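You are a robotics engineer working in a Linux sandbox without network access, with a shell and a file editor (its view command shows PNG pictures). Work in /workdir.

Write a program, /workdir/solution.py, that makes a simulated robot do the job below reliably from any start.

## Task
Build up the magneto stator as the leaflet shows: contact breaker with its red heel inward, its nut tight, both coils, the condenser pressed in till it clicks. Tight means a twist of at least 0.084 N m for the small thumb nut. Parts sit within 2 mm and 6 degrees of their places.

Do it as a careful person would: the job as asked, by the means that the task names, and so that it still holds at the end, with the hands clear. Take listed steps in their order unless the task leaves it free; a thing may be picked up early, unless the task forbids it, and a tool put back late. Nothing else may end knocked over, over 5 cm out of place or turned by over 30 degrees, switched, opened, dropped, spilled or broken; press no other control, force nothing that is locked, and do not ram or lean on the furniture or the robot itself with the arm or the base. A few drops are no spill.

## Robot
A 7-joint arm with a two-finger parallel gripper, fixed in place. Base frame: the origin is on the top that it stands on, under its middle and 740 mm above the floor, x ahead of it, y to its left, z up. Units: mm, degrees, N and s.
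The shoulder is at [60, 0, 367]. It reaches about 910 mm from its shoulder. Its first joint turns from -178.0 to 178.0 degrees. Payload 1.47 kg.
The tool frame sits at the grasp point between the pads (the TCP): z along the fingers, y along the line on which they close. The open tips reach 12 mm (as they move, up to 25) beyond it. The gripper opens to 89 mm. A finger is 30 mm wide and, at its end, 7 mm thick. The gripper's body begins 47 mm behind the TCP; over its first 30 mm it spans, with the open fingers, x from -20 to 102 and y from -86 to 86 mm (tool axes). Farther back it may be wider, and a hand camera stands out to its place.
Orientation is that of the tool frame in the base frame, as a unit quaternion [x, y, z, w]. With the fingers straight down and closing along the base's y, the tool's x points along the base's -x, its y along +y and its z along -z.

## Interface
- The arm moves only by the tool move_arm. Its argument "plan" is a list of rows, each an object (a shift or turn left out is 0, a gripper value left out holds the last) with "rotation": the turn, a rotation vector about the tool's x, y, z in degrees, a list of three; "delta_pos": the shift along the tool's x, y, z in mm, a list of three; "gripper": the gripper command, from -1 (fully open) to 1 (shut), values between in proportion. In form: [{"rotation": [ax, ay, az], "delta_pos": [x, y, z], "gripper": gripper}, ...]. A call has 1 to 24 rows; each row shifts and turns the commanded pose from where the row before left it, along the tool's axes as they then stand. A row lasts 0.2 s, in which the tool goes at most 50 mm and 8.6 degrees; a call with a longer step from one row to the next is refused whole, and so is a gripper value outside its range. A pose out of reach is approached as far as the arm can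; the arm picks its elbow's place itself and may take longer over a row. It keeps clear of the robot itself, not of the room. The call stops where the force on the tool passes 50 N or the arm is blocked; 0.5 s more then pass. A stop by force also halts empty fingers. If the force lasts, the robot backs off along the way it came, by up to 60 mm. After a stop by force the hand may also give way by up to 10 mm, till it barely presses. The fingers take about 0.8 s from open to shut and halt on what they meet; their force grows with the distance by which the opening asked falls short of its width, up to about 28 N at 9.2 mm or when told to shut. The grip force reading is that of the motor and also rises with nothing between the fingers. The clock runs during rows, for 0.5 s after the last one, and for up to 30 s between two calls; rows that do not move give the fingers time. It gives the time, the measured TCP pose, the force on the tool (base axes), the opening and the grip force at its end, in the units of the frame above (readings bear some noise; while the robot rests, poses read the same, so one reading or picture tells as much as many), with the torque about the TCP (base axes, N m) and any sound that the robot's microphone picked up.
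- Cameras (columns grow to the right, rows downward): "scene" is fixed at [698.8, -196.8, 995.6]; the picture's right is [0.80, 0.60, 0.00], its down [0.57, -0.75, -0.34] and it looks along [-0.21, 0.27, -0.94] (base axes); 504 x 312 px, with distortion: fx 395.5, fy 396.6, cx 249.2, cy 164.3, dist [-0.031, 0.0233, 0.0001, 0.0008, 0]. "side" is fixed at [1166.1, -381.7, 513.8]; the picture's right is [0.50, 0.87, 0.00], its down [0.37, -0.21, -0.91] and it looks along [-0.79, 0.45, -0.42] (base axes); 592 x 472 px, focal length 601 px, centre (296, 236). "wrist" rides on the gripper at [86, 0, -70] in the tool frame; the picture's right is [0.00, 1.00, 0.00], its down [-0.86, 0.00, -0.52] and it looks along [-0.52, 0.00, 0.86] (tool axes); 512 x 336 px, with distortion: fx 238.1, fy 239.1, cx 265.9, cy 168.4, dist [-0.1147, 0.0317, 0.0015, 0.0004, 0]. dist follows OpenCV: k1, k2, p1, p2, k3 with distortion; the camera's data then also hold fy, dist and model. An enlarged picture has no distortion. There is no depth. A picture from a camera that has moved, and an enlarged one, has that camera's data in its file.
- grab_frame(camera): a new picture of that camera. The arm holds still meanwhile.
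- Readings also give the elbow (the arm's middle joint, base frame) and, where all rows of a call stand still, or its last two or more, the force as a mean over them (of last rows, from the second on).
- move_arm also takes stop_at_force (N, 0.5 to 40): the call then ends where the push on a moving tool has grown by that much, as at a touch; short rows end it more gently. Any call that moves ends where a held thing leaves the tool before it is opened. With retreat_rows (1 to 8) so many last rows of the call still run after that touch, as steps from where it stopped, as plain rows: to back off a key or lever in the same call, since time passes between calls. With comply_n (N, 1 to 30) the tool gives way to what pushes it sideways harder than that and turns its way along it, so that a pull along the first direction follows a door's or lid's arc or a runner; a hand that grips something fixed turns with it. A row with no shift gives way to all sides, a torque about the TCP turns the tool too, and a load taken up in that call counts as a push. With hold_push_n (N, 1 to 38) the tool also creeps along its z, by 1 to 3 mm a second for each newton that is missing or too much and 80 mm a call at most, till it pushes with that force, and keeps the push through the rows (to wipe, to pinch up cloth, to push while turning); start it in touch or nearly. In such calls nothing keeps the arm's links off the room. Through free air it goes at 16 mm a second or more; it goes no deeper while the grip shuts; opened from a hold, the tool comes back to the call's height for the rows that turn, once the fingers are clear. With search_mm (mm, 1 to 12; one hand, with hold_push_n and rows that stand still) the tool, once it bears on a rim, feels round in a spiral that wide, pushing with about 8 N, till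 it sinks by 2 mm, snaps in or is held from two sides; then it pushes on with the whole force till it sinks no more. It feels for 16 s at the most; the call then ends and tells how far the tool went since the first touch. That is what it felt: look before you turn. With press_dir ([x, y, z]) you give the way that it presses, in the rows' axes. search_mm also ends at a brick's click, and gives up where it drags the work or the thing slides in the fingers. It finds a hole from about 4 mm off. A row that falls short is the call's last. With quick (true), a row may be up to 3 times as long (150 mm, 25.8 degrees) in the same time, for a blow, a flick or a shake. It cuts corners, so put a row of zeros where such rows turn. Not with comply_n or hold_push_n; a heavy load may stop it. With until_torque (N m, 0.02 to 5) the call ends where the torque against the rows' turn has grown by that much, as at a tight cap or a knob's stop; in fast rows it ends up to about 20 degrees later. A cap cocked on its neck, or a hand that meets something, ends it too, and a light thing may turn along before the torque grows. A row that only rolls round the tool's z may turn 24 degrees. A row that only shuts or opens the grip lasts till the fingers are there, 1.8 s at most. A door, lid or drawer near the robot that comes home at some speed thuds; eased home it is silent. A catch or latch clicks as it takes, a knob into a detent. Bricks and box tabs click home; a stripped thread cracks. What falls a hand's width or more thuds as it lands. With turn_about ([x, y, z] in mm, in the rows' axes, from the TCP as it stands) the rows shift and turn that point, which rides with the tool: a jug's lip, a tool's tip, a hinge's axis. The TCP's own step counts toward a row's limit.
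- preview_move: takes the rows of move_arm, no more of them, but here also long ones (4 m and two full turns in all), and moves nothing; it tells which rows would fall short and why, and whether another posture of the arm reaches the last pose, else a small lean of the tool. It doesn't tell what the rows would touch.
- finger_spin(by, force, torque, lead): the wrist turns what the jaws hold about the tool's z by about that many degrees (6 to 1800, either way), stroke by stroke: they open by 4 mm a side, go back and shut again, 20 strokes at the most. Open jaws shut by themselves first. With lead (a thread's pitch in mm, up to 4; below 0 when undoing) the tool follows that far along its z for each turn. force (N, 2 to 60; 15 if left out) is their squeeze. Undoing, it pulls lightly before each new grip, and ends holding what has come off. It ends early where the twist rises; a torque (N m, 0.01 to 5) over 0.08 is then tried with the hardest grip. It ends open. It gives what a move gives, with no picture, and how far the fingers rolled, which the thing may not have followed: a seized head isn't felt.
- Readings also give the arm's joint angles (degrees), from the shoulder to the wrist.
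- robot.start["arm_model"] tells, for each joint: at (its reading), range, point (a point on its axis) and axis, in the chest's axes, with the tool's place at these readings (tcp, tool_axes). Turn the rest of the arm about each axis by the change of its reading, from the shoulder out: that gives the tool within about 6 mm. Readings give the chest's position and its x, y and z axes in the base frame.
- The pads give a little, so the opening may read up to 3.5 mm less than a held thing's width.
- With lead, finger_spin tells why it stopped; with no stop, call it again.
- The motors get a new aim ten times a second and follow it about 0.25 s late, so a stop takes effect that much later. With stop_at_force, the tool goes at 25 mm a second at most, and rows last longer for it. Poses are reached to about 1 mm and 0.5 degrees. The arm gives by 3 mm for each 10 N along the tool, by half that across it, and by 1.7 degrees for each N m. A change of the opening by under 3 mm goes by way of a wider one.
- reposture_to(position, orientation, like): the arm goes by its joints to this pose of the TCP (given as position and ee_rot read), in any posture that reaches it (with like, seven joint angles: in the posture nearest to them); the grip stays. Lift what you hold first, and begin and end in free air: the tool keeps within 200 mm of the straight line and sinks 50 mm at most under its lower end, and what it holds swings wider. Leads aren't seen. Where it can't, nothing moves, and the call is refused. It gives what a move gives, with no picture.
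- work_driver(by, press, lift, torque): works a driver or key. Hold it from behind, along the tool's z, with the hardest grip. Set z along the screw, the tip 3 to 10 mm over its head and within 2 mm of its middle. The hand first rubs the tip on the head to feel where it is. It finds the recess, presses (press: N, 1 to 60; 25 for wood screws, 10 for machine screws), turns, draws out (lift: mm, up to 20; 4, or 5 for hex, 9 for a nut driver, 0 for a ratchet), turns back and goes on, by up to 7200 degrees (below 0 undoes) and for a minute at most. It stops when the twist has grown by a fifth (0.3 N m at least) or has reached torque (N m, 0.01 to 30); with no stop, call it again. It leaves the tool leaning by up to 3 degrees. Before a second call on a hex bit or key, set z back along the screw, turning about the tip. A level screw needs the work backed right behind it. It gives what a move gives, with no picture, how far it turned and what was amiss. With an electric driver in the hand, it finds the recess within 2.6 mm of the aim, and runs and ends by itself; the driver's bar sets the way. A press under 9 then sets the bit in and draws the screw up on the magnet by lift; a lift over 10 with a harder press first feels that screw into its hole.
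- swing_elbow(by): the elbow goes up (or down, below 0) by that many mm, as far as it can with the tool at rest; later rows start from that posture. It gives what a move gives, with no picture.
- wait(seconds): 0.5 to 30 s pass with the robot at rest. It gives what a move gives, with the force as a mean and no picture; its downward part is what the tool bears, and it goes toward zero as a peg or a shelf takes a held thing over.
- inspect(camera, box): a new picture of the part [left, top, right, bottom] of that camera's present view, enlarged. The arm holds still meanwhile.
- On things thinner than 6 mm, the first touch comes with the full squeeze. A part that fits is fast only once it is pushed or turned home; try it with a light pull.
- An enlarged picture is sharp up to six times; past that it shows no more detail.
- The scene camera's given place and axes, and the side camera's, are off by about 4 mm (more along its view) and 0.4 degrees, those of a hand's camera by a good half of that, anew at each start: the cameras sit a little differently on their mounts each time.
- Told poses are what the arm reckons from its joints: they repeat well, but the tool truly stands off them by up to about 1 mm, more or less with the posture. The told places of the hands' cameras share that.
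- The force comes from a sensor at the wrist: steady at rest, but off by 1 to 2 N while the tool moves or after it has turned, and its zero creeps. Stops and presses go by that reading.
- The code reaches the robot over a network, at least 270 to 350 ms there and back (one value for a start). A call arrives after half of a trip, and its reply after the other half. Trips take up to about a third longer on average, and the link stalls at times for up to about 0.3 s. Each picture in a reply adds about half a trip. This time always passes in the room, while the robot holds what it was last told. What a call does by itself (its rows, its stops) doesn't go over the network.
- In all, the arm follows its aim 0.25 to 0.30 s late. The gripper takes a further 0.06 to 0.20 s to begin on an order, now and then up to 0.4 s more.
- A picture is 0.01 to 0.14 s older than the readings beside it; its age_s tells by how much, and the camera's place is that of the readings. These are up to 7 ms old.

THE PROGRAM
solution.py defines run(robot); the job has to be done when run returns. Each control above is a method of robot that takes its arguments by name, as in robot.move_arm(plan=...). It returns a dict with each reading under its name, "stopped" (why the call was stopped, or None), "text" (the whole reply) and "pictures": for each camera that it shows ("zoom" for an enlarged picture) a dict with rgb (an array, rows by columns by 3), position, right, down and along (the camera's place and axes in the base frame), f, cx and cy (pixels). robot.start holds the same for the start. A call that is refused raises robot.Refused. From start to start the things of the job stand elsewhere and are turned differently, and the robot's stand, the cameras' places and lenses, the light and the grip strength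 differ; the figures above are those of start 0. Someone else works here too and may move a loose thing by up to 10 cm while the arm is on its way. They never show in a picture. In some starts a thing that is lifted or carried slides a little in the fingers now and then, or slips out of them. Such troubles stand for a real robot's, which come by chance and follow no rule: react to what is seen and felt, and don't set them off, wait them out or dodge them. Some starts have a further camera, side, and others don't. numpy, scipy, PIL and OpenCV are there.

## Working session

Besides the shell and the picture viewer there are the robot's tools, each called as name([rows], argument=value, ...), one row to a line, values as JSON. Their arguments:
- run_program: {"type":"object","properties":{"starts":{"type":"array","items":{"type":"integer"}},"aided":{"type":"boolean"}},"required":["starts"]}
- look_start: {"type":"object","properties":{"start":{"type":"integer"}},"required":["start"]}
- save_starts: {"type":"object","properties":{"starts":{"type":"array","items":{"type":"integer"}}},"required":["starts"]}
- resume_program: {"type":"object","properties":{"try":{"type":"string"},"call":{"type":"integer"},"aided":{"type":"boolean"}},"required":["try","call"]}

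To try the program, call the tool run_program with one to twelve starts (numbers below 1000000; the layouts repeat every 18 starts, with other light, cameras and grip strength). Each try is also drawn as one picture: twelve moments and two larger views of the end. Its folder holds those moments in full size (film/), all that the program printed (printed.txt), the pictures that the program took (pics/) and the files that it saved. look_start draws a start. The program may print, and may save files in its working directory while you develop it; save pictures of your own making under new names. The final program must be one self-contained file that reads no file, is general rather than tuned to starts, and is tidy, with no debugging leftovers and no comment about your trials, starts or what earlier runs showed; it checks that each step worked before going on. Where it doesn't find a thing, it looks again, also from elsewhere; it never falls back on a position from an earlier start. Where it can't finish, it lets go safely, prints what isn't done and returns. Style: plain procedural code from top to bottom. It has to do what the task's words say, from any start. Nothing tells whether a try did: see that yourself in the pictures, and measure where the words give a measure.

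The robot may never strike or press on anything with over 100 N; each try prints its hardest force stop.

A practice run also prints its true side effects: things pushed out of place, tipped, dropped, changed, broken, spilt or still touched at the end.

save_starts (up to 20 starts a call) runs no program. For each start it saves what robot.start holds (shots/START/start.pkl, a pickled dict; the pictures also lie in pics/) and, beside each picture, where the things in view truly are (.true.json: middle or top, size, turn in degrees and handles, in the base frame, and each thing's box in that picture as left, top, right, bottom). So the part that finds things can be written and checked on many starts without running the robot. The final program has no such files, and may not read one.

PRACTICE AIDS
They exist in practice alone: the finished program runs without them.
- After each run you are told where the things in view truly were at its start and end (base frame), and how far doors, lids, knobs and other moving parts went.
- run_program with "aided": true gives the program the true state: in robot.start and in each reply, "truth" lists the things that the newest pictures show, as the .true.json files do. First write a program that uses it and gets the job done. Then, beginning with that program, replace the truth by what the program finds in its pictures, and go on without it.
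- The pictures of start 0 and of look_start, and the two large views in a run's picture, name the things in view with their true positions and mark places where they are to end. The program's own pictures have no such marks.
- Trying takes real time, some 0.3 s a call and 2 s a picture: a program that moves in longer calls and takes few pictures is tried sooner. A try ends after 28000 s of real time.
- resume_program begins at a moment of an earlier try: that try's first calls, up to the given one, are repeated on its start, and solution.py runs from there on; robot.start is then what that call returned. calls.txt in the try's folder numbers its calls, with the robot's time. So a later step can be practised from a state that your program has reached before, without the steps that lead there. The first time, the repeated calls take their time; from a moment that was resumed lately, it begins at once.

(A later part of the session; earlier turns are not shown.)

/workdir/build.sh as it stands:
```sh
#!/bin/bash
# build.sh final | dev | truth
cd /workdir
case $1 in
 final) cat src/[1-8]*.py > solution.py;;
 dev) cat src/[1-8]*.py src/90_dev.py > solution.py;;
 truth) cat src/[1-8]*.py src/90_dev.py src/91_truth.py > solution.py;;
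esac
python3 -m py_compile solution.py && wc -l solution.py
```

```bash
cd /workdir; cat src/60_job.py src/90_dev.py; cat show.py dev.py
```

```text
# ---------------------------------------------------------------- picking up

HOVER = 55
SPARE = 12


def plan_grip(part):
    """The best pose of the tool for gripping a part: upright if it can be, and clear of everything."""
    where, opening = lies(part), part.width + SPARE
    hand, load = hand_points(opening), carry(where, box_points(part.low, part.high, 8))
    boxes, best = obstacles([part.name]), (np.inf, None)
    rolls = (0, 5, -5, 10, -10, 15, -15) if part.period else (0,)
    leans = sorted((abs(pitch) + 2.5 * abs(roll), pitch, roll) for pitch in range(-28, 29, 4) for roll in rolls)
    for strain, pitch, roll in leans:
        if strain >= best[0]:
            break
        for yaw in range(0, 360, 180 if part.period else 15):
            grip = pose(part.grip, (0, 0, yaw)) @ pose(turn=(roll, pitch, 0)) @ DOWN @ pose((0, 0, -tip_reach(part.width)))
            grip = raised(grip, max(0, 2.5 - lowest_finger(grip, opening)))
            at = where @ grip
            above = at @ pose((0, 0, -HOVER))
            joints = posture(at)
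            if joints is None or posture(above) is None:
                continue
            if part.period and posture(seat_of(part) @ grip) is None:
                continue
            points = np.vstack([carry(at, hand), carry(above, hand), load + above[:3, 3] - at[:3, 3]])
            cost = strain + 6 * crowding(points, boxes) + abs(joints[6] - now.reply["joint angles"][6]) / 90
            if cost < best[0]:
                best = (cost, at)
    if best[1] is None:
        raise Trouble(f"the {part.name} is out of reach")
    note("grip", part.name, best[0], tilt_of(best[1] @ DOWN), posture(best[1]))
    return best[1]


def hover_over(part):
    """Goes over a part and measures it and its neighbours. Gives the pose for gripping it."""
    set_fingers(60)
    if not known(part):
        search_for(part, now.lost_at)
    at = plan_grip(part)
    for _ in range(5):
        travel(at @ pose((0, 0, -HOVER)))
        view = look("wrist", part, lies(part), 75)
        for other in PARTS:
            if other is not part and other.name not in now.placed and known(other) and norm(lies(other)[:2, 3] - at[:2, 3]) < 90:
                spot(view, other, turned(lies(other), other), 22)
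        if spot(view, part, turned(lies(part), part), 25) and measure_part(part):
            before, at = at, plan_grip(part)
            if norm(at[:3, 3] - before[:3, 3]) < 8 and norm(turn_of(inv(before) @ at)) < 10:
                return at
        else:
            search_for(part, lies(part))
            at = plan_grip(part)
    raise Trouble(f"the {part.name} does not stay put")


def seen_in_hand(view, part, expected, just_gripped):
    """The pose of a held part. Gripping may shift it sideways; later it may sink and tilt between the pads."""
    pivot = flat_pose(0, 0, part.top - 4)
    slid = [expected @ pivot @ pose((0, 0, drop), (0, pitch, 0)) @ inv(pivot)
            for drop in (0, -1.2, -2.4, -3.6, -5, -6.5, 1.2, 2.4) for pitch in (0, -4, 4, -9, 9, -15, 15)]
    likely = ([expected], 2.5, (1.5, 1, 0.4, 1.5, 0.7, 1.5)) if just_gripped else (slid, 1, (0.3, 0.5, 2, 1, 2, 0.7))
    best = (0.0, expected)
    for frames, reach, spread in (likely, (slid, 8, (2, 1, 3, 1.5, 5, 1.5))):
        frame = scan(view, part, frames, reach, part.grain / 2)[0][1]
        for _ in range(2):
            share, frame = fit(view, part, frame, expected, spread, part.grain)
        if share > best[0] + 0.08:
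            best = (share, frame)
        if share > 0.6:
            break
    return best


def check_hold(just_gripped=False):
    """Makes sure that the part is still held, and measures how it sits in the fingers."""
    part, in_hand = now.held
    expected = tool() @ in_hand
    if abs(now.reply["opening"] - part.width) > 3:
        raise Trouble(f"the {part.name} is not in the fingers")
    share, frame = seen_in_hand(look("wrist", part, expected, 4), part, expected, just_gripped)
    note("held", part.name, share, vec(inv(expected) @ frame))
    if share < GOOD:
        raise Trouble(f"the {part.name} sits badly in the fingers")
    now.held = (part, inv(tool()) @ frame)


def pick_up(part):
    at = hover_over(part)
    where = lies(part) if part.period else flat_pose(*lies(part)[:3, 3], yaw_of(at))
    set_fingers(part.width + SPARE)
    if not (glide(at @ pose((0, 0, -HOVER))) and glide(at, 5, stop_at_force=8)):
        raise Trouble(f"something is in the way of gripping the {part.name}")
    set_fingers(0)
    now.held, now.taken_from = (part, inv(tool()) @ where), where
    check_hold(just_gripped=True)
    glide(at @ pose((0, 0, -HOVER)), 12)
    check_hold()


def let_go():
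    """Opens the fingers a little and lifts them clear."""
    part, in_hand = now.held
    remember(part, tool() @ in_hand)
    set_fingers(now.reply["opening"] + 6.5)
    now.held = None
    glide(now.aim @ pose((0, 0, -45)), 15)


def put_back():
    """Sets the held part down where it was taken from."""
    part, in_hand = now.held
    at = now.taken_from @ inv(in_hand)
    if norm(at[:2, 3] - now.aim[:2, 3]) > 10:
        travel(at @ pose((0, 0, -HOVER)))
    glide(raised(at, -1), 2, stop_at_force=4)
    let_go()
    remember(part, now.taken_from)


def get_clear():
    """Frees the hand after a trouble: sets down what it still holds, notes what it has lost, and rises."""
    if now.held and now.reply["opening"] < 5:
        part, now.held = now.held[0], None
        set_fingers(60)
        now.lies.pop(part.name, None)
        now.lost_at = flat_pose(*(now.taken_from[:2, 3] + tool()[:2, 3]) / 2, 0)
    if not now.held and now.reply["finger_force"] > 5 and now.reply["opening"] > 5:
        set_fingers(now.reply["opening"] + 6.5)
    if now.held and norm(now.taken_from[:2, 3] - tool()[:2, 3]) < 30:
        put_back()
    if not glide(raised(now.aim, max(0, 115 - now.aim[2, 3])), 10):
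        command("swing_elbow", by=150)
        glide(raised(now.aim, max(0, 115 - now.aim[2, 3])), 10)
    if now.held:
        put_back()


# ---------------------------------------------------------------- putting on

CARRYING = 78
NUT_TWIST = 0.12
NUT_PITCH = 0.7


def seat_of(part):
    return lies(PLATE) @ part.seat


def over_seat(height):
    """The pose of the tool that has the held part `height` over its seat."""
    part, in_hand = now.held
    return raised(seat_of(part), height) @ flat_pose(0, 0, 0, now.seat_yaw) @ inv(in_hand)


def off_seat():
    """How far the held part is from its seat, along the base's axes."""
    part, in_hand = now.held
    return (tool() @ in_hand)[:3, 3] - seat_of(part)[:3, 3]


def bring(part):
    """Carries the held part to just over its seat, and measures it and the plate there."""
    high = CARRYING - part.seat[2, 3]
    for _ in range(5):
        for now.seat_yaw in (0,) if part.period else (0, 180, 90, 270):
            if posture(over_seat(high)) is not None:
                break
        travel(over_seat(high))
        check_hold()
        if measure_plate() and norm(off_seat()[:2]) < 12 and norm(turn_of(inv(now.aim) @ over_seat(high))) < 25:
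            free = glide(over_seat(high)) and glide(over_seat(part.entry + 5), 5, stop_at_force=6)
            check_hold()
            if free and spot(look("wrist", PLATE, lies(PLATE), 3), PLATE, [lies(PLATE)], 3, 0.36):
                return
            glide(raised(now.aim, high - off_seat()[2]), 8)
    raise Trouble(f"the {part.name} cannot be brought over its seat")


def slip_on(part, trim):
    """Lowers the held part onto its pins, or into its socket, giving way to what it meets.

    Ends where it bears with its push, or where the fingers would come too near the plate.
    """
    lowest = part.floor + lies(PLATE)[2, 3] - lowest_finger(over_seat(0), part.width)
    aside, trim = trim, np.r_[trim, 0.0]
    for height in part.entry + np.array([4, 3, 2, 1.3, 0.7]):
        glide(pose(trim) @ over_seat(height), 1, stop_at_force=part.push)
        trim[:2] -= 0.5 * (off_seat()[:2] - aside)
        note("AL", height, off_seat(), now.reply["wrist_force"])
    rest = np.array(now.reply["wrist_force"])
    for height in np.r_[np.arange(part.entry - 0.3, part.entry - 6, -1), np.arange(part.entry - 7, -8, -2)]:
        free = glide(pose(trim) @ over_seat(height), 0.5 if height > part.entry - 6 else 1, stop_at_force=part.push)
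        force = now.reply["wrist_force"] - rest
        trim[:2] += np.clip(force[:2] / 8, -0.4, 0.4) * (norm(force[:2]) > 0.7)
        note("ST", height, off_seat(), force, trim, free)
        if off_seat()[2] < lowest + 1 or force[2] > part.push or not free:
            break
    glide(raised(now.aim, max(0, tool()[2, 3] - now.aim[2, 3] - 0.3)))


def put_on(part):
    """Puts the held part on its seat, far enough down to stay there, and lets go of it."""
    for aside in ((0, 0), (0, 0), *circle(0.9, 4)):
        bring(part)
        slip_on(part, np.array(aside))
        check_hold()
        note("on", part.name, off_seat(), tilt_of(tool() @ now.held[1]), now.clicked)
        if off_seat()[2] < part.caught and norm(off_seat()[:2]) < 2.5:
            now.placed.add(part.name)
            let_go()
            now.lies[part.name] = (part, seat_of(part))
            return
        glide(raised(now.aim, CARRYING - (tool() @ now.held[1])[2, 3]), 5)
    raise Trouble(f"the {part.name} does not go on")


def height_on_seat(part):
    """How high a part stands over its seat, by its picture, or None if it is not to be seen there."""
    seat = seat_of(part)
    view = look("wrist", part, raised(seat, 3), 4)
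    tries = [fit(view, part, start, start, (0.4, 0.4, 2, 1, 1, 1), part.grain)
             for start in (raised(seat, height) for height in np.arange(0, part.caught + 1, 2))]
    share, frame = max(tries, key=lambda found: found[0])
    note("height", part.name, share, vec(inv(seat) @ frame), [round(t[0], 2) for t in tries])
    return frame[2, 3] - seat[2, 3] if share > 0.42 else None


def upright_over(part, height):
    """The upright pose of the tool, nearest in turn to the present one, with its tips `height` over a seat."""
    seat = seat_of(part)
    half_turns = round((yaw_of(now.aim) - yaw_of(seat)) / 180)
    return seat @ flat_pose(0, 0, height + tip_reach(0), 180 * half_turns) @ DOWN


def press_on(part):
    """Presses on a part with the finger tips. Gives how high over its seat it then stands."""
    touch = upright_over(part, part.high[2])
    set_fingers(6 if part is BREAKER else 0)
    travel(raised(touch, 30))
    glide(raised(touch, part.caught + 1), 5, stop_at_force=8)
    glide(raised(touch, -0.3 * part.push), 1, stop_at_force=part.push + 4)
    height = tool()[2, 3] - touch[2, 3]
    note("pressed", part.name, height, now.reply["wrist_force"])
    glide(raised(now.aim, 45 - height), 15)
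    set_fingers(60)
    return height


def bears_twist():
    """Grips the nut and turns it on slowly. Tells whether it came to bear the twist."""
    glide(now.aim @ pose(turn=(0, 0, min(0, 90 - now.reply["joint angles"][6]))))
    rest = command("wait", seconds=0.5)["ft_torque"][2]
    set_fingers(0)
    twists = []
    while len(twists) < 20 and max(twists, default=0) < NUT_TWIST - 0.015:
        glide(now.aim @ pose(turn=(0, 0, 2)))
        twists.append(now.reply["ft_torque"][2] - rest)
    note("twists", np.array(twists), now.reply["finger_force"])
    set_fingers(NUT.width + 8)
    return max(twists) > 0.095


def screw_down(height):
    """Turns the nut, which stands that high on its stud, till it is down and tight. Tells whether it is."""
    set_fingers(NUT.width + 8)
    travel(upright_over(NUT, 35))
    for _ in range(6):
        if not glide(flat_pose(*upright_over(NUT, max(height, 0) + 13.5)[:3, 3], yaw_of(now.aim)) @ DOWN, 2, stop_at_force=5):
            return False
        if height < 1.2 and bears_twist():
            glide(raised(now.aim, 45), 15)
            return True
        turn = np.clip(height / NUT_PITCH * 360 + 300, 450, 1800)
        command("finger_spin", by=float(turn), force=30, torque=NUT_TWIST, lead=NUT_PITCH)
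        command("wait", seconds=0.5)
        now.aim = tool()
        note("joints", now.reply["joint angles"])
        set_fingers(NUT.width + 8)
        height = height_on_seat(NUT)
        if height is None:
            return False
    return False


def mount(part):
    """Takes a part from wherever it is to its seat and makes it fast there."""
    if part.name not in now.placed:
        pick_up(part)
        put_on(part)
    else:
        set_fingers(60)
        travel(upright_over(part, 75))
    if not measure_plate():
        raise Trouble("the plate has moved")
    height = height_on_seat(part)
    if height is None:
        now.placed.discard(part.name)
        now.lies.pop(part.name)
        now.lost_at = seat_of(part)
        raise Trouble(f"the {part.name} has come off its seat")
    if part is NUT:
        home = screw_down(height)
    elif part is CONDENSER:
        home = now.clicked and height < 1.5 or press_on(part) < 1.5 and now.clicked
    else:
        home = part is BREAKER and height < 1 or press_on(part) < 1.5
    if not home:
        raise Trouble(f"the {part.name} is not fast on its seat")
    now.done.add(part.name)


# ---------------------------------------------------------------- the job

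def left_to_do():
    return [part for part in PARTS if part.name not in now.done or part is CONDENSER and not now.clicked]


def take_bearings():
    glide(raised(now.aim, max(0, 340 - now.aim[2, 3])))
    survey([PLATE, LEAFLET, *PARTS])
    if not known(PLATE):
        raise Trouble("the stator plate is not to be seen")
    now.lost_at = lies(PLATE)
    travel(vantage(*lies(PLATE)[:2, 3], 340, -120))
    calibrate()


def run(robot):
    vars(now).clear()
    now.robot, now.reply, now.arm = robot, robot.start, robot.start["arm_model"]
    now.chest = pose(robot.start["chest position"])
    now.shoulder = carry(now.chest, now.arm["point"][0])
    now.aim, now.held, now.lies, now.placed, now.done, now.clicked = tool(), None, {}, set(), set(), False
    now.lenses = {camera: make_view(robot.start["pictures"][camera]) for camera in ("scene", "wrist")}
    now.camera, now.mounting, now.offset, now.calibrated = inv(tool()) @ now.lenses["wrist"].pose, np.eye(4), np.zeros(3), False

    troubles = []
    while left_to_do() and len(troubles) < 4:
        try:
            if troubles:
                get_clear()
            if not now.calibrated:
                take_bearings()
            while left_to_do():
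                mount(left_to_do()[0])
        except Trouble as trouble:
            note("TROUBLE", trouble)
            troubles.append(trouble)
    try:
        get_clear()
        glide(raised(now.aim, 80))
    except Trouble as trouble:
        print(f"The hand may not be clear: {trouble}.")
    if left_to_do():
        print(f"Not done: {', '.join(part.name for part in left_to_do())} ({troubles[-1]}).")

# ================================================================ development only
import pickle as _pickle, time as _time, traceback as _tb, re as _re
np.set_printoptions(precision=2, suppress=True, linewidth=200)
_log, _fits, _views = [], [], []
def vec(T): return np.r_[T[:3, 3], turn_of(T)]
def note(*a): _log.append('[v%d] ' % (len(_views) - 1) + ' '.join('%.2f' % v if isinstance(v, float) else str(v) for v in a))
_command = command
def command(name, **k):
    if len(_log) > 2500: raise RuntimeError('dev: too long')
    r = _command(name, **k)
    extra = ' / '.join(l for l in r['text'].split('\n') if not _re.match(r'(time|position|ee_rot|wrist_force|ft_torque|opening|finger_force|joint angles|elbow|chest \w+|truth|joints allow.*|mean force|stopped.*):', l))[:420]
    _log.append('  > %s%s t%.0f p%s F%s Tz%s op%.1f/%.0f %s %s' % (name[:6], len(k.get('plan', '')) or '', r['time'], r['position'], r['wrist_force'], r['ft_torque'][2], r['opening'], r['finger_force'], r['stopped'] or '', extra))
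    return r
_make_view = make_view
def make_view(picture, *a, **k):
    v = _make_view(picture, *a, **k); v.index = len(_views)
    _views.append(dict(pic=picture, view=v, blocks=v.blocks, tool=tool(), held=now.held and (now.held[0].name, now.held[1]), opening=now.reply['opening'], truth=now.reply.get('truth')))
    return v
_fit = fit
def fit(view, thing, frame, prior, *a):
    r = _fit(view, thing, frame, prior, *a); _fits.append((view.index, thing.name, r[1], r[0], prior)); return r
_run = run
def run(robot):
    t0 = _time.process_time(); w0 = _time.time()
    try: _run(robot)
    except Exception: _log.append(_tb.format_exc()); print(_tb.format_exc()[-500:])
    for d in _views: d['pose'] = d.pop('view').pose
    open('dev.txt', 'w').write('\n'.join(_log) + '\ncpu %.1f wall %.0f\n' % (_time.process_time() - t0, _time.time() - w0)); _pickle.dump(dict(views=_views, fits=_fits), open('dev.pkl', 'wb'))
_get_clear = get_clear
def get_clear():
    _get_clear()
    if left_to_do():
        look("scene"); look("wrist")
        note("TRUTH", [(t['name'][:9], t['centre'], t['yaw'], t['tilt']) for t in now.reply.get('truth') or [] if 'stator' not in t['name']])
# show.py run fit-indices... : draws fits of a run
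import sys
from dev import *
MOD={m.name:m for m in (PLATE,BREAKER,NUT,CONDENSER,IGNITION,LIGHTING,BOARD,LEAFLET)}
def load(run): return pickle.load(open(glob.glob('/workdir/runs/%s/dev.pkl'%run)[0],'rb'))
def getview(D,i):
    d=D['views'][i]; v=make_view(d['pic'],blocks=d['blocks']); v.pose=d['pose']; return v
if __name__=='__main__':
    D=load(sys.argv[1]); ims=[]
    for a in sys.argv[2:]:
        if ':' in a: r,a=a.split(':'); D=load(r)
        if a[0]=='v': ims.append(draw(getview(D,int(a[1:])),[],1,a)); continue
        best={}
        for i,n,T,q,_ in D['fits']:
            if i==int(a) and q>=best.get(n,(0,))[0]: best[n]=(q,T)
        ims.append(draw(getview(D,int(a)),[(MOD[n],T) for n,(q,T) in best.items()],1,a+' '+' '.join('%s %.2f'%(n[:6],q) for n,(q,T) in best.items())))
    sheet(ims,3)
import glob,pickle,time,cv2,numpy as np
from truth import *
for f in sorted(glob.glob('/workdir/src/[1-8]*.py')): exec(compile(open(f).read(),f,'exec'))
np.set_printoptions(precision=2,suppress=True,linewidth=170)
NAMES={'stator plate':PLATE,'contact breaker':BREAKER,'small thumb nut':NUT,'condenser':CONDENSER,'ignition coil':IGNITION,'lighting coil':LIGHTING}
def true_pose(t):
    n=t['name']; c=t['centre']; z=t['foot_top_z'][0]
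    if 'coil' in n: return flat_pose(c[0],c[1],z,t['yaw']+90)@flat_pose(0,3,0)
    if n=='contact breaker': return flat_pose(c[0],c[1],z,t['yaw'])@flat_pose(0,-4,0)
    return flat_pose(c[0],c[1],z,t['yaw'])
def draw(view,items,k=1,txt=''):
    im=cv2.resize(np.clip(view.rgb,0,255).astype(np.uint8)[...,::-1].copy(),None,fx=k,fy=k,interpolation=cv2.INTER_CUBIC)
    for thing,T in items:
        p,t,f=placed_edges(view,thing.all_edges,T); s=in_sight(view,p)
        for u,ok in zip((project(view,p[f])+.5)*k-.5,s[f]):
            if abs(u).max()<5000: cv2.circle(im,tuple(int(v) for v in np.round(u*8)),6,(0,255,0) if ok else (0,0,255),-1,cv2.LINE_AA,3)
    cv2.putText(im,txt,(3,14),0,.45,(255,0,255),1); return im
def sheet(ims,cols,name='my/a.png'):
    h=max(i.shape[0] for i in ims); w=max(i.shape[1] for i in ims); o=[]
    for i in ims: z=np.zeros((h,w,3),np.uint8); z[:i.shape[0],:i.shape[1]]=i; o.append(z)
    while len(o)%cols: o.append(0*o[0])
    cv2.imwrite(name,np.vstack([np.hstack(o[i:i+cols]) for i in range(0,len(o),cols)]))
def vec(T): return np.r_[T[:3,3],turn_of(T)]
```

```bash
cd /workdir; ./build.sh dev; ls runs
```

```text
1165 solution.py
002_start0
003_start0
004_start0
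005_start0
006_start0
006_start1
006_start10
006_start11
006_start2
006_start3
006_start4
006_start5
006_start6
006_start7
006_start8
006_start9
007_start12
007_start13
007_start14
007_start15
007_start16
007_start17
008_start4
009_start4
010_start0
010_start13
010_start14
010_start2
010_start5
010_start8
011_start14
011_start18
011_start20
011_start21
011_start23
011_start25
011_start26
011_start28
011_start31
011_start33
011_start34
011_start35
```

run_program(starts=[36,37,39,40,42,43,45,46,47,48,51,52], aided=true)

```text
start 36: the program ran to its end; ended at 715 s after 386 calls; force stops 0; side effects: none; picture: runs/012_start36/film.png
truly, at the start (base frame, mm): stator plate middle [507.0, -23.0, 26.0], turned 74.0 degrees; ignition coil middle [183.0, 130.0, 30.0], turned 158.0 degrees; lighting coil middle [748.0, 148.0, 30.0], turned 160.0 degrees; contact breaker middle [296.0, 50.0, 32.0], turned 9.0 degrees; small thumb nut middle [295.0, 123.0, 31.0], turned 1.0 degrees; condenser middle [646.0, 71.0, 34.0], turned 173.0 degrees; stator leaflet middle [435.0, 336.0, 133.0], turned 2.0 degrees; stator fittings board middle [719.0, 107.0, 10.0], turned -13.0 degrees; stator parts board middle [261.0, 82.0, 14.0], turned 2.0 degrees
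truly, at the end (base frame, mm): stator plate middle [507.0, -23.0, 26.0], turned 74.0 degrees; ignition coil middle [500.0, -50.0, 42.0], turned -106.0 degrees; lighting coil middle [515.0, 4.0, 42.0], turned 74.0 degrees; contact breaker middle [533.0, -31.0, 36.0], turned 72.0 degrees; small thumb nut middle [539.0, -24.0, 51.0], turned -43.0 degrees; condenser middle [476.0, -14.0, 45.0], turned -173.0 degrees; stator fittings board middle [719.0, 107.0, 10.0], turned -13.0 degrees; stator parts board middle [261.0, 82.0, 14.0], turned 2.0 degrees; stator leaflet middle [435.0, 336.0, 133.0], turned 2.0 degrees

start 37: the program ran to its end; ended at 665 s after 394 calls; force stops 0; side effects: none; picture: runs/012_start37/film.png
truly, at the start (base frame, mm): stator plate middle [453.0, 218.0, 26.0], turned 8.0 degrees; ignition coil middle [193.0, 194.0, 30.0], turned 67.0 degrees; lighting coil middle [709.0, 238.0, 30.0], turned 12.0 degrees; contact breaker middle [287.0, 218.0, 32.0], turned 25.0 degrees; small thumb nut middle [267.0, 287.0, 31.0], turned 17.0 degrees; condenser middle [692.0, 321.0, 34.0], turned -23.0 degrees; stator parts board middle [245.0, 239.0, 14.0], turned 17.0 degrees; stator leaflet middle [533.0, 512.0, 133.0], turned -10.0 degrees
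truly, at the end (base frame, mm): stator plate middle [480.0, 155.0, 26.0], turned 0.0 degrees; ignition coil middle [452.0, 155.0, 42.0], turned -180.0 degrees; lighting coil middle [508.0, 155.0, 42.0], turned 0.0 degrees; contact breaker middle [480.0, 128.0, 36.0], turned 0.0 degrees; small thumb nut middle [488.0, 124.0, 51.0], turned 48.0 degrees; condenser middle [480.0, 188.0, 45.0], turned 2.0 degrees; stator fittings board middle [690.0, 257.0, 10.0], turned 5.0 degrees; stator parts board middle [245.0, 239.0, 14.0], turned 17.0 degrees; stator leaflet middle [533.0, 512.0, 133.0], turned -10.0 degrees

start 39: the program ran to its end; ended at 555 s after 279 calls; force stops 0; side effects: none; picture: runs/012_start39/film.png
truly, at the start (base frame, mm): stator plate middle [510.0, 131.0, 26.0], turned 58.0 degrees; ignition coil middle [215.0, 234.0, 30.0], turned -36.0 degrees; lighting coil middle [785.0, 259.0, 30.0], turned 80.0 degrees; contact breaker middle [303.0, 150.0, 32.0], turned -6.0 degrees; small thumb nut middle [321.0, 220.0, 31.0], turned -14.0 degrees; condenser middle [732.0, 156.0, 34.0], turned -19.0 degrees; stator leaflet middle [400.0, 437.0, 133.0], turned 2.0 degrees; stator parts board middle [277.0, 190.0, 14.0], turned -14.0 degrees
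truly, at the end (base frame, mm): stator plate middle [510.0, 131.0, 26.0], turned 58.0 degrees; ignition coil middle [495.0, 107.0, 42.0], turned -122.0 degrees; lighting coil middle [525.0, 154.0, 42.0], turned 58.0 degrees; contact breaker middle [533.0, 116.0, 36.0], turned 56.0 degrees; small thumb nut middle [541.0, 121.0, 51.0], turned 124.0 degrees; condenser middle [482.0, 148.0, 45.0], turned 83.0 degrees; stator fittings board middle [751.0, 198.0, 10.0], turned -10.0 degrees; stator parts board middle [277.0, 190.0, 14.0], turned -14.0 degrees; stator leaflet middle [400.0, 437.0, 133.0], turned 2.0 degrees

start 40: the program ran to its end; ended at 1024 s after 502 calls; force stops 0; side effects: none; picture: runs/012_start40/film.png
truly, at the start (base frame, mm): stator plate middle [517.0, 103.0, 26.0], turned -76.0 degrees; ignition coil middle [269.0, 116.0, 30.0], turned 148.0 degrees; lighting coil middle [722.0, 91.0, 30.0], turned -5.0 degrees; contact breaker middle [297.0, 44.0, 32.0], turned -13.0 degrees; small thumb nut middle [323.0, 112.0, 31.0], turned -21.0 degrees; condenser middle [628.0, 17.0, 34.0], turned 131.0 degrees; stator leaflet middle [431.0, 332.0, 133.0], turned 0.0 degrees; stator parts board middle [276.0, 86.0, 14.0], turned -20.0 degrees
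truly, at the end (base frame, mm): stator plate middle [516.0, 102.0, 26.0], turned -75.0 degrees; ignition coil middle [509.0, 129.0, 42.0], turned 104.0 degrees; lighting coil middle [524.0, 75.0, 42.0], turned -75.0 degrees; contact breaker middle [490.0, 95.0, 36.0], turned -76.0 degrees; small thumb nut middle [488.0, 86.0, 51.0], turned 114.0 degrees; condenser middle [548.0, 110.0, 45.0], turned 145.0 degrees; stator fittings board middle [708.0, 89.0, 10.0], turned 3.0 degrees; stator leaflet middle [431.0, 332.0, 133.0], turned 0.0 degrees; stator parts board middle [276.0, 86.0, 14.0], turned -20.0 degrees

start 42: the program ran to its end; ended at 507 s after 255 calls; force stops 0; side effects: none; picture: runs/012_start42/film.png
truly, at the start (base frame, mm): stator plate middle [516.0, 74.0, 26.0], turned -169.0 degrees; ignition coil middle [272.0, 79.0, 30.0], turned 17.0 degrees; lighting coil middle [688.0, 115.0, 30.0], turned -107.0 degrees; contact breaker middle [322.0, 13.0, 32.0], turned -4.0 degrees; small thumb nut middle [338.0, 84.0, 31.0], turned -12.0 degrees; condenser middle [638.0, -20.0, 34.0], turned 80.0 degrees; stator parts board middle [295.0, 52.0, 14.0], turned -12.0 degrees
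truly, at the end (base frame, mm): stator plate middle [516.0, 74.0, 26.0], turned -169.0 degrees; ignition coil middle [543.0, 79.0, 42.0], turned 11.0 degrees; lighting coil middle [488.0, 68.0, 42.0], turned -169.0 degrees; contact breaker middle [510.0, 100.0, 36.0], turned -170.0 degrees; small thumb nut middle [502.0, 103.0, 51.0], turned 156.0 degrees; condenser middle [522.0, 42.0, 45.0], turned 17.0 degrees; stator leaflet middle [531.0, 307.0, 133.0], turned 10.0 degrees; stator parts board middle [295.0, 52.0, 14.0], turned -12.0 degrees; stator fittings board middle [725.0, 49.0, 10.0], turned -6.0 degrees

start 43: the program ran to its end; ended at 575 s after 293 calls; force stops 0; side effects: none; picture: runs/012_start43/film.png
truly, at the start (base frame, mm): stator plate middle [192.0, 439.0, 26.0], turned -93.0 degrees; ignition coil middle [254.0, 711.0, 30.0], turned -37.0 degrees; lighting coil middle [295.0, 159.0, 30.0], turned 176.0 degrees; contact breaker middle [190.0, 644.0, 32.0], turned -110.0 degrees; small thumb nut middle [254.0, 609.0, 31.0], turned -118.0 degrees; condenser middle [236.0, 136.0, 34.0], turned -78.0 degrees; stator parts board middle [234.0, 659.0, 14.0], turned -118.0 degrees; stator fittings board middle [248.0, 205.0, 10.0], turned -104.0 degrees
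truly, at the end (base frame, mm): stator plate middle [192.0, 439.0, 26.0], turned -93.0 degrees; ignition coil middle [194.0, 467.0, 42.0], turned 87.0 degrees; lighting coil middle [191.0, 411.0, 42.0], turned -93.0 degrees; contact breaker middle [166.0, 440.0, 36.0], turned -94.0 degrees; small thumb nut middle [161.0, 432.0, 51.0], turned -132.0 degrees; condenser middle [225.0, 437.0, 45.0], turned -127.0 degrees; stator fittings board middle [248.0, 205.0, 10.0], turned -104.0 degrees; stator parts board middle [234.0, 659.0, 14.0], turned -117.0 degrees; stator leaflet middle [502.0, 330.0, 133.0], turned -88.0 degrees

start 45: the program ran to its end; ended at 136 s after 80 calls; force stops 0; side effects: none; picture: runs/012_start45/film.png
truly, at the start (base frame, mm): stator plate middle [508.0, 132.0, 26.0], turned -170.0 degrees; ignition coil middle [235.0, 140.0, 30.0], turned -55.0 degrees; lighting coil middle [786.0, 61.0, 30.0], turned -86.0 degrees; contact breaker middle [312.0, 86.0, 32.0], turned 4.0 degrees; small thumb nut middle [317.0, 158.0, 31.0], turned -4.0 degrees; condenser middle [669.0, 164.0, 34.0], turned 10.0 degrees; stator parts board middle [280.0, 120.0, 14.0], turned -4.0 degrees
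truly, at the end (base frame, mm): stator plate middle [508.0, 132.0, 26.0], turned -170.0 degrees; ignition coil middle [235.0, 140.0, 30.0], turned -55.0 degrees; lighting coil middle [786.0, 61.0, 30.0], turned -86.0 degrees; contact breaker middle [423.0, 150.0, 5.0], turned -90.0 degrees; small thumb nut middle [317.0, 158.0, 31.0], turned -4.0 degrees; condenser middle [669.0, 164.0, 34.0], turned 10.0 degrees; stator leaflet middle [456.0, 359.0, 133.0], turned 3.0 degrees; stator parts board middle [280.0, 120.0, 14.0], turned -4.0 degrees; stator fittings board middle [736.0, 102.0, 10.0], turned -8.0 degrees
Not done: contact breaker, thumb nut, condenser, ignition coil, lighting coil (something is in the way of gripping the contact breaker).

start 46: the program ran to its end; ended at 695 s after 353 calls; force stops 0; side effects: none; picture: runs/012_start46/film.png
truly, at the start (base frame, mm): stator plate middle [463.0, 107.0, 26.0], turned -16.0 degrees; ignition coil middle [211.0, 280.0, 30.0], turned 80.0 degrees; lighting coil middle [666.0, 173.0, 30.0], turned -83.0 degrees; contact breaker middle [288.0, 170.0, 32.0], turned 0.0 degrees; small thumb nut middle [299.0, 242.0, 31.0], turned -8.0 degrees; condenser middle [765.0, 169.0, 34.0], turned 37.0 degrees; stator fittings board middle [679.0, 219.0, 10.0], turned 1.0 degrees; stator leaflet middle [398.0, 427.0, 133.0], turned 2.0 degrees; stator parts board middle [259.0, 207.0, 14.0], turned -8.0 degrees
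truly, at the end (base frame, mm): stator plate middle [463.0, 107.0, 26.0], turned -16.0 degrees; ignition coil middle [436.0, 115.0, 42.0], turned 164.0 degrees; lighting coil middle [490.0, 99.0, 42.0], turned -16.0 degrees; contact breaker middle [455.0, 81.0, 36.0], turned -17.0 degrees; small thumb nut middle [462.0, 75.0, 51.0], turned 120.0 degrees; condenser middle [472.0, 139.0, 45.0], turned -39.0 degrees; stator fittings board middle [679.0, 219.0, 10.0], turned 1.0 degrees; stator parts board middle [259.0, 207.0, 14.0], turned -8.0 degrees; stator leaflet middle [398.0, 427.0, 133.0], turned 2.0 degrees

start 47: the program ran to its end; ended at 940 s after 475 calls; force stops 0; side effects: none; picture: runs/012_start47/film.png
truly, at the start (base frame, mm): stator plate middle [517.0, 153.0, 26.0], turned -6.0 degrees; ignition coil middle [217.0, 240.0, 30.0], turned -177.0 degrees; lighting coil middle [724.0, 247.0, 30.0], turned 97.0 degrees; contact breaker middle [289.0, 147.0, 32.0], turned -1.0 degrees; small thumb nut middle [301.0, 218.0, 31.0], turned -9.0 degrees; condenser middle [683.0, 156.0, 34.0], turned -116.0 degrees; stator parts board middle [260.0, 184.0, 14.0], turned -9.0 degrees
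truly, at the end (base frame, mm): stator plate middle [517.0, 152.0, 26.0], turned -6.0 degrees; ignition coil middle [489.0, 156.0, 42.0], turned 174.0 degrees; lighting coil middle [545.0, 149.0, 42.0], turned -6.0 degrees; contact breaker middle [514.0, 126.0, 36.0], turned -9.0 degrees; small thumb nut middle [522.0, 121.0, 51.0], turned 126.0 degrees; condenser middle [521.0, 185.0, 45.0], turned -63.0 degrees; stator fittings board middle [745.0, 198.0, 10.0], turned 6.0 degrees; stator leaflet middle [452.0, 427.0, 133.0], turned -6.0 degrees; stator parts board middle [260.0, 184.0, 14.0], turned -9.0 degrees

start 48: the program ran to its end; ended at 557 s after 296 calls; force stops 0; side effects: none; picture: runs/012_start48/film.png
truly, at the start (base frame, mm): stator plate middle [469.0, 100.0, 26.0], turned -107.0 degrees; ignition coil middle [259.0, 340.0, 30.0], turned -85.0 degrees; lighting coil middle [740.0, 258.0, 30.0], turned 133.0 degrees; contact breaker middle [249.0, 232.0, 32.0], turned 12.0 degrees; small thumb nut middle [245.0, 305.0, 31.0], turned 4.0 degrees; condenser middle [633.0, 304.0, 34.0], turned 65.0 degrees; stator parts board middle [212.0, 262.0, 14.0], turned 4.0 degrees; stator fittings board middle [707.0, 247.0, 10.0], turned -15.0 degrees; stator leaflet middle [360.0, 493.0, 133.0], turned 0.0 degrees
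truly, at the end (base frame, mm): stator plate middle [469.0, 100.0, 26.0], turned -107.0 degrees; ignition coil middle [477.0, 127.0, 42.0], turned 73.0 degrees; lighting coil middle [461.0, 73.0, 42.0], turned -107.0 degrees; contact breaker middle [443.0, 108.0, 36.0], turned -108.0 degrees; small thumb nut middle [437.0, 101.0, 51.0], turned 157.0 degrees; condenser middle [500.0, 90.0, 45.0], turned -54.0 degrees; stator fittings board middle [707.0, 247.0, 10.0], turned -15.0 degrees; stator parts board middle [212.0, 262.0, 14.0], turned 4.0 degrees; stator leaflet middle [360.0, 493.0, 133.0], turned 0.0 degrees

start 51: the program ran to its end; ended at 559 s after 296 calls; force stops 0; side effects: none; picture: runs/012_start51/film.png
truly, at the start (base frame, mm): stator plate middle [466.0, 131.0, 26.0], turned 101.0 degrees; ignition coil middle [211.0, 10.0, 30.0], turned 119.0 degrees; lighting coil middle [701.0, 90.0, 30.0], turned 150.0 degrees; contact breaker middle [299.0, 64.0, 32.0], turned 24.0 degrees; small thumb nut middle [279.0, 134.0, 31.0], turned 16.0 degrees; condenser middle [614.0, 40.0, 34.0], turned -166.0 degrees; stator parts board middle [257.0, 86.0, 14.0], turned 16.0 degrees; stator leaflet middle [449.0, 331.0, 133.0], turned -3.0 degrees; stator fittings board middle [678.0, 99.0, 10.0], turned -8.0 degrees
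truly, at the end (base frame, mm): stator plate middle [466.0, 131.0, 26.0], turned 100.0 degrees; ignition coil middle [471.0, 104.0, 42.0], turned -80.0 degrees; lighting coil middle [461.0, 159.0, 42.0], turned 100.0 degrees; contact breaker middle [492.0, 136.0, 36.0], turned 100.0 degrees; small thumb nut middle [495.0, 145.0, 51.0], turned -13.0 degrees; condenser middle [433.0, 125.0, 45.0], turned -2.0 degrees; stator leaflet middle [449.0, 331.0, 133.0], turned -3.0 degrees; stator parts board middle [257.0, 86.0, 14.0], turned 16.0 degrees; stator fittings board middle [678.0, 99.0, 10.0], turned -8.0 degrees

start 52: the program ran to its end; ended at 898 s after 426 calls; force stops 0; side effects: none; picture: runs/012_start52/film.png
truly, at the start (base frame, mm): stator plate middle [456.0, -250.0, 26.0], turned 128.0 degrees; ignition coil middle [274.0, -55.0, 30.0], turned 52.0 degrees; lighting coil middle [605.0, -516.0, 30.0], turned 8.0 degrees; contact breaker middle [252.0, -184.0, 32.0], turned -47.0 degrees; small thumb nut middle [311.0, -142.0, 31.0], turned -55.0 degrees; condenser middle [508.0, -447.0, 34.0], turned -112.0 degrees
truly, at the end (base frame, mm): stator plate middle [456.0, -250.0, 26.0], turned 128.0 degrees; ignition coil middle [473.0, -272.0, 42.0], turned -53.0 degrees; lighting coil middle [439.0, -228.0, 42.0], turned 128.0 degrees; contact breaker middle [477.0, -233.0, 36.0], turned 127.0 degrees; small thumb nut middle [476.0, -224.0, 51.0], turned -74.0 degrees; condenser middle [430.0, -270.0, 45.0], turned 118.0 degrees; stator leaflet middle [665.0, -159.0, 133.0], turned -38.0 degrees; stator parts board middle [259.0, -137.0, 14.0], turned -55.0 degrees; stator fittings board middle [584.0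, -435.0, 10.0], turned -38.0 degrees
```

```bash
cd /workdir; for r in runs/012_*; do echo "== $r $(tail -1 $r/dev.txt)"; grep -E "TROUBLE|twists|pressed|\] on |left the tool|finger.*stop" $r/dev.txt | cut -c1-200; done
```

```text
== runs/012_start36 cpu 25.2 wall 1180
[v17] on contact breaker [ 0.2  -0.05  3.05] 0.45 False
[v28] on thumb nut [ 0.29 -0.21  3.81] 0.32 False
[v32] twists [ 0.   -0.01 -0.01 -0.01 -0.01 -0.01 -0.01  0.   -0.01  0.    0.    0.    0.   -0.01 -0.01  0.    0.    0.   -0.01 -0.01] 27.80
[v33] twists [0.11] 28.20
[v42] on condenser [-0.52 -3.49 -2.59] 1.76 True
[v47] on condenser [0.69 2.   6.26] 10.73 False
[v52] on condenser [-0.53 -0.1   0.41] 1.16 True
[v58] TROUBLE the ignition coil sits badly in the fingers
[v69] on ignition coil [0.2  1.28 7.29] 0.07 True
[v71] pressed ignition coil 0.18 [-2.9, 0.5, 7.4]
  > repost t629 p[516.1, 0.1, 109.0] F[0.2, 0.3, -0.2] Tz-0.01 op0.0/22 the held thing left the tool; the commanded pose is now the measured one 
[v75] TROUBLE stopped on the way
[v96] on lighting coil [-0.59  0.47  3.57] 0.38 True
[v98] pressed lighting coil -0.58 [-1.9, 0.2, 4.0]
== runs/012_start37 cpu 24.4 wall 1119
[v15] TROUBLE the plate has moved
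[v32] on contact breaker [-0.14 -0.14  2.08] 0.37 False
  > repost t140 p[394.1, 225.1, 115.3] F[0.6, -3.2, -0.3] Tz0.02 op0.0/22 the held thing left the tool; the commanded pose is now the measured one 
[v40] TROUBLE stopped on the way
[v56] on thumb nut [-0.62  0.03  3.85] 0.38 False
[v60] twists [ 0.   -0.01  0.   -0.02  0.   -0.01  0.   -0.01 -0.02 -0.01  0.   -0.01 -0.02 -0.01 -0.01 -0.01 -0.01 -0.01 -0.01 -0.02] 27.70
[v61] twists [0.05 0.06 0.06 0.12] 28.10
  > repost t427 p[518.4, 208.1, 117.7] F[-0.3, -0.9, -1.2] Tz0.0 op0.0/23 the held thing left the tool; the commanded pose is now the measured one 
[v65] TROUBLE stopped on the way
[v86] on condenser [-1.42 -0.55 -1.02] 0.21 True
[v97] on ignition coil [ 0.02 -0.01  0.7 ] 0.29 True
[v99] pressed ignition coil 0.26 [-2.2, -1.3, 6.8]
[v108] on lighting coil [-1.11  0.11 15.23] 0.35 True
[v113] on lighting coil [-0.88 -1.24  2.03] 0.53 True
[v115] pressed lighting coil 0.01 [-2.8, -1.2, 6.8]
== runs/012_start39 cpu 15.1 wall 911
[v17] on contact breaker [-0.37  0.25  3.01] 0.35 False
[v28] on thumb nut [-0.02 -0.29  4.12] 0.19 False
[v32] twists [ 0.02  0.01  0.01  0.02 -0.01  0.    0.    0.01 -0.01  0.   -0.01  0.    0.    0.    0.01  0.    0.02  0.    0.01  0.01] 28.20
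[v33] twists [0.1  0.11] 27.70
[v42] on condenser [-0.26 -0.86 -0.66] 0.25 True
[v53] on ignition coil [0.12 0.32 3.55] 0.33 True
[v55] pressed ignition coil 0.07 [-2.6, -1.0, 7.0]
[v64] on lighting coil [-0.19 -0.14  6.66] 0.28 True
[v66] pressed lighting coil 0.23 [-3.1, -1.2, 7.2]
== runs/012_start40 cpu 16.8 wall 1868
[v19] on contact breaker [ 0.33 -0.08  0.68] 0.20 False
[v36] on thumb nut [-0.07  0.48  3.83] 0.22 False
[v40] twists [-0.01  0.01  0.01  0.01  0.    0.    0.01  0.01  0.    0.01  0.02  0.    0.01 -0.01  0.    0.01  0.01  0.    0.    0.01] 23.00
[v41] twists [0.05 0.02 0.04 0.04 0.01 0.06 0.07 0.03 0.06 0.03 0.03 0.06 0.03 0.05 0.06 0.07 0.09 0.03 0.06 0.06] 22.90
[v42] twists [0.04 0.04 0.03 0.06 0.05 0.05 0.05 0.06 0.07 0.04 0.05 0.   0.07 0.08 0.09 0.05 0.07 0.08 0.08 0.06] 22.40
[v43] twists [0.06 0.05 0.06 0.05 0.02 0.03 0.03 0.06 0.03 0.08 0.08 0.05 0.06 0.06 0.08 0.05 0.03 0.07 0.07 0.06] 23.00
[v44] TROUBLE the thumb nut is not fast on its seat
[v48] twists [0.05 0.07 0.04 0.05 0.06 0.06 0.06 0.06 0.08 0.09 0.07 0.07 0.09 0.04 0.05 0.04 0.05 0.04 0.02 0.03] 23.60
[v49] twists [0.03 0.03 0.05 0.02 0.06 0.03 0.07 0.01 0.03 0.01 0.06 0.06 0.07 0.08 0.05 0.06 0.08 0.03 0.03 0.02] 23.50
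[v50] twists [ 0.08  0.09  0.05  0.03  0.03 -0.01  0.    0.02  0.02  0.02  0.01  0.04  0.06  0.04  0.04  0.03  0.05  0.02  0.05  0.05] 22.80
[v51] twists [0.09 0.05 0.05 0.05 0.07 0.07 0.1  0.05 0.08 0.03 0.05 0.01 0.04 0.05 0.06 0.07 0.07 0.05 0.07 0.08] 22.60
[v62] on condenser [-0.83  1.53 -1.16] 0.14 True
[v73] on ignition coil [-0.12  0.16  4.34] 0.19 True
[v75] pressed ignition coil 0.22 [-3.7, -1.4, 7.8]
[v84] on lighting coil [0.15 0.07 3.8 ] 0.26 True
[v86] pressed lighting coil -0.42 [-3.2, -0.1, 6.7]
== runs/012_start42 cpu 14.1 wall 821
[v17] on contact breaker [-0.19  0.37  2.63] 0.20 False
[v28] on thumb nut [-0.2   0.05  4.28] 0.20 False
[v32] twists [0.08 0.07 0.11] 27.90
[v41] on condenser [ 0.57  0.2  -0.53] 0.32 True
[v52] on ignition coil [-0.46 -0.19  3.57] 0.53 True
[v54] pressed ignition coil -0.46 [-1.9, -0.7, 4.6]
[v63] on lighting coil [0.04 0.09 2.4 ] 0.22 True
[v65] pressed lighting coil -0.45 [-1.6, -0.4, 4.7]
== runs/012_start43 cpu 16.8 wall 938
[v17] on contact breaker [-0.09  0.16  2.87] 0.32 False
[v28] on thumb nut [-0.21 -0.21  3.99] 0.12 False
[v32] twists [ 0.    0.    0.    0.    0.01  0.   -0.01 -0.01  0.02  0.02  0.    0.01 -0.01  0.02  0.01 -0.01  0.01  0.   -0.02  0.  ] 27.60
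[v33] twists [0.14] 28.30
[v44] on condenser [-0.23  1.03 -0.54] 0.26 True
[v61] on ignition coil [-0.08 -0.04  3.95] 0.31 True
[v63] pressed ignition coil 0.16 [-1.4, -3.0, 7.0]
[v72] on lighting coil [-0.19  0.09  4.16] 0.26 True
[v74] pressed lighting coil -0.45 [-0.6, -1.8, 5.2]
== runs/012_start45 cpu 20.0 wall 194
  > repost t63 p[482.3, 153.6, 109.6] F[-0.2, 0.3, 0.1] Tz0.02 op0.0/23 the held thing left the tool; the commanded pose is now the measured one 
[v15] TROUBLE stopped on the way
[v26] TROUBLE something is in the way of gripping the contact breaker
[v30] TROUBLE something is in the way of gripping the contact breaker
[v34] TROUBLE something is in the way of gripping the contact breaker
== runs/012_start46 cpu 20.5 wall 1180
[v16] TROUBLE the plate has moved
[v31] on contact breaker [-0.24  0.21  3.4 ] 0.44 False
[v42] on thumb nut [-0.52  0.23  3.86] 0.20 False
[v46] twists [ 0.    0.    0.01  0.    0.01 -0.01  0.01  0.01  0.01  0.01  0.01  0.    0.01  0.02  0.   -0.01  0.   -0.01 -0.02  0.  ] 28.10
[v47] twists [0.08 0.07 0.09 0.07 0.08 0.07 0.07 0.04 0.05 0.07 0.07 0.04 0.09 0.05 0.08 0.08 0.09 0.07 0.08 0.06] 28.30
[v48] twists [0.08 0.09 0.08 0.08 0.05 0.08 0.07 0.05 0.07 0.06 0.08 0.07 0.06 0.09 0.11] 27.90
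[v57] on condenser [-1.53  0.15 -1.1 ] 0.06 True
[v68] on ignition coil [0.11 0.11 1.5 ] 0.07 True
[v70] pressed ignition coil 0.32 [-3.2, -0.6, 7.5]
[v79] on lighting coil [ 0.08 -0.09  2.03] 0.14 True
[v81] pressed lighting coil -0.00 [-3.0, -0.7, 7.1]
== runs/012_start47 cpu 15.3 wall 1702
[v19] on contact breaker [0.22 0.1  3.24] 0.04 False
[v30] on thumb nut [-0.23  0.27  3.91] 0.32 False
[v34] twists [ 0.02  0.01  0.02  0.    0.01  0.01  0.01  0.    0.01  0.    0.01  0.    0.01 -0.01  0.    0.    0.    0.    0.    0.  ] 21.30
[v35] twists [0.05 0.06 0.07 0.06 0.05 0.05 0.07 0.06 0.03 0.09 0.06 0.07 0.06 0.02 0.05 0.03 0.05 0.   0.03 0.03] 20.70
[v36] twists [0.05 0.06 0.03 0.04 0.04 0.07 0.04 0.05 0.06 0.05 0.09 0.05 0.03 0.05 0.05 0.02 0.03 0.03 0.03 0.02] 20.40
[v37] twists [0.04 0.05 0.02 0.06 0.07 0.05 0.03 0.05 0.01 0.07 0.06 0.06 0.05 0.08 0.06 0.09 0.07 0.04 0.05 0.04] 21.10
[v38] TROUBLE the thumb nut is not fast on its seat
[v42] twists [0.05 0.03 0.02 0.02 0.04 0.05 0.07 0.06 0.03 0.06 0.07 0.02 0.06 0.05 0.07 0.08 0.07 0.08 0.07 0.08] 20.60
[v43] twists [0.05 0.05 0.05 0.01 0.04 0.   0.01 0.05 0.06 0.05 0.07 0.06 0.03 0.06 0.07 0.04 0.06 0.07 0.07 0.05] 20.80
[v44] twists [0.07 0.07 0.04 0.06 0.06 0.08 0.04 0.09 0.05 0.1  0.1  0.06 0.02 0.05 0.05 0.03 0.02 0.03 0.   0.04] 20.80
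[v55] on condenser [-1.42 -0.51 -0.49] 0.41 True
[v68] on ignition coil [0.03 0.05 2.43] 0.33 True
[v70] pressed ignition coil -0.01 [-1.4, -0.3, 6.2]
[v81] on lighting coil [-0.36  0.    3.4 ] 0.26 True
[v83] pressed lighting coil -0.51 [-1.9, -0.7, 4.8]
== runs/012_start48 cpu 14.6 wall 972
[v17] on contact breaker [ 0.02 -0.34  1.7 ] 0.59 False
[v30] on thumb nut [-0.25  0.13  4.47] 0.16 False
[v34] twists [ 0.    0.    0.   -0.01  0.01  0.    0.01  0.01  0.01  0.    0.02  0.01  0.02  0.01  0.01  0.02  0.03  0.03  0.02  0.01] 27.90
[v35] twists [0.08 0.08 0.09 0.1  0.07 0.07 0.1  0.07 0.1  0.09 0.11] 27.90
[v44] on condenser [ 0.07  0.94 -0.86] 0.30 True
[v55] on ignition coil [-0.26  0.21  2.05] 0.31 True
[v57] pressed ignition coil 0.66 [-2.9, -1.2, 8.0]
[v66] on lighting coil [ 0.11 -0.24  4.05] 0.23 True
[v68] pressed lighting coil 0.74 [-3.1, -0.6, 8.0]
== runs/012_start51 cpu 15.0 wall 1015
[v19] on contact breaker [ 0.06 -0.25  2.84] 0.23 False
[v30] on thumb nut [0.23 0.11 4.5 ] 0.24 False
[v34] twists [ 0.01  0.02 -0.01  0.01  0.02  0.    0.03  0.03  0.02  0.    0.01  0.01  0.03  0.02  0.    0.02  0.01  0.01  0.    0.01] 27.70
[v35] twists [0.07 0.1  0.08 0.13] 28.30
[v46] on condenser [-0.19 -0.37 -0.6 ] 0.34 True
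[v59] on ignition coil [-0.03  0.38  7.45] 0.24 True
[v61] pressed ignition coil 0.41 [-3.4, -1.0, 8.1]
[v70] on lighting coil [-0.19 -0.02  3.69] 0.19 True
[v72] pressed lighting coil 0.11 [-3.2, -1.1, 7.7]
== runs/012_start52 cpu 16.1 wall 1615
[v17] on contact breaker [-0.27 -0.19  1.15] 0.36 False
[v28] on thumb nut [-0.17  0.3   4.35] 0.11 False
[v32] twists [0.01 0.03 0.02 0.02 0.01 0.03 0.05 0.04 0.01 0.05 0.02 0.04 0.08 0.   0.05 0.02 0.04 0.01 0.01 0.01] 24.60
[v33] twists [0.06 0.05 0.03 0.04 0.03 0.01 0.   0.02 0.01 0.05 0.03 0.   0.02 0.01 0.02 0.   0.   0.01 0.03 0.06] 24.80
[v34] twists [0.06 0.05 0.05 0.06 0.06 0.05 0.06 0.04 0.05 0.05 0.05 0.06 0.04 0.05 0.05 0.05 0.05 0.05 0.03 0.06] 25.10
[v35] twists [0.07 0.06 0.08 0.07 0.08 0.05 0.08 0.07 0.06 0.06 0.06 0.09 0.05 0.07 0.09 0.07 0.08 0.05 0.04 0.01] 25.40
[v36] TROUBLE the thumb nut is not fast on its seat
[v40] twists [0.08 0.04 0.06 0.04 0.08 0.07 0.1  0.08 0.07 0.03 0.04 0.05 0.04 0.01 0.02 0.03 0.05 0.05 0.03 0.05] 24.60
[v49] on condenser [ 0.39  0.03 -0.52] 0.16 True
[v60] on ignition coil [0.07 0.66 3.32] 0.11 True
[v62] pressed ignition coil -0.54 [-1.2, 1.1, 4.5]
  > repost t813 p[463.3, -256.2, 112.3] F[-0.5, -0.4, -0.6] Tz0.03 op0.0/20 the held thing left the tool; the commanded pose is now the measured one 
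[v66] TROUBLE stopped on the way
[v82] on lighting coil [0.37 0.13 0.72] 0.34 True
[v84] pressed lighting coil -0.46 [-1.7, 1.1, 5.0]
```

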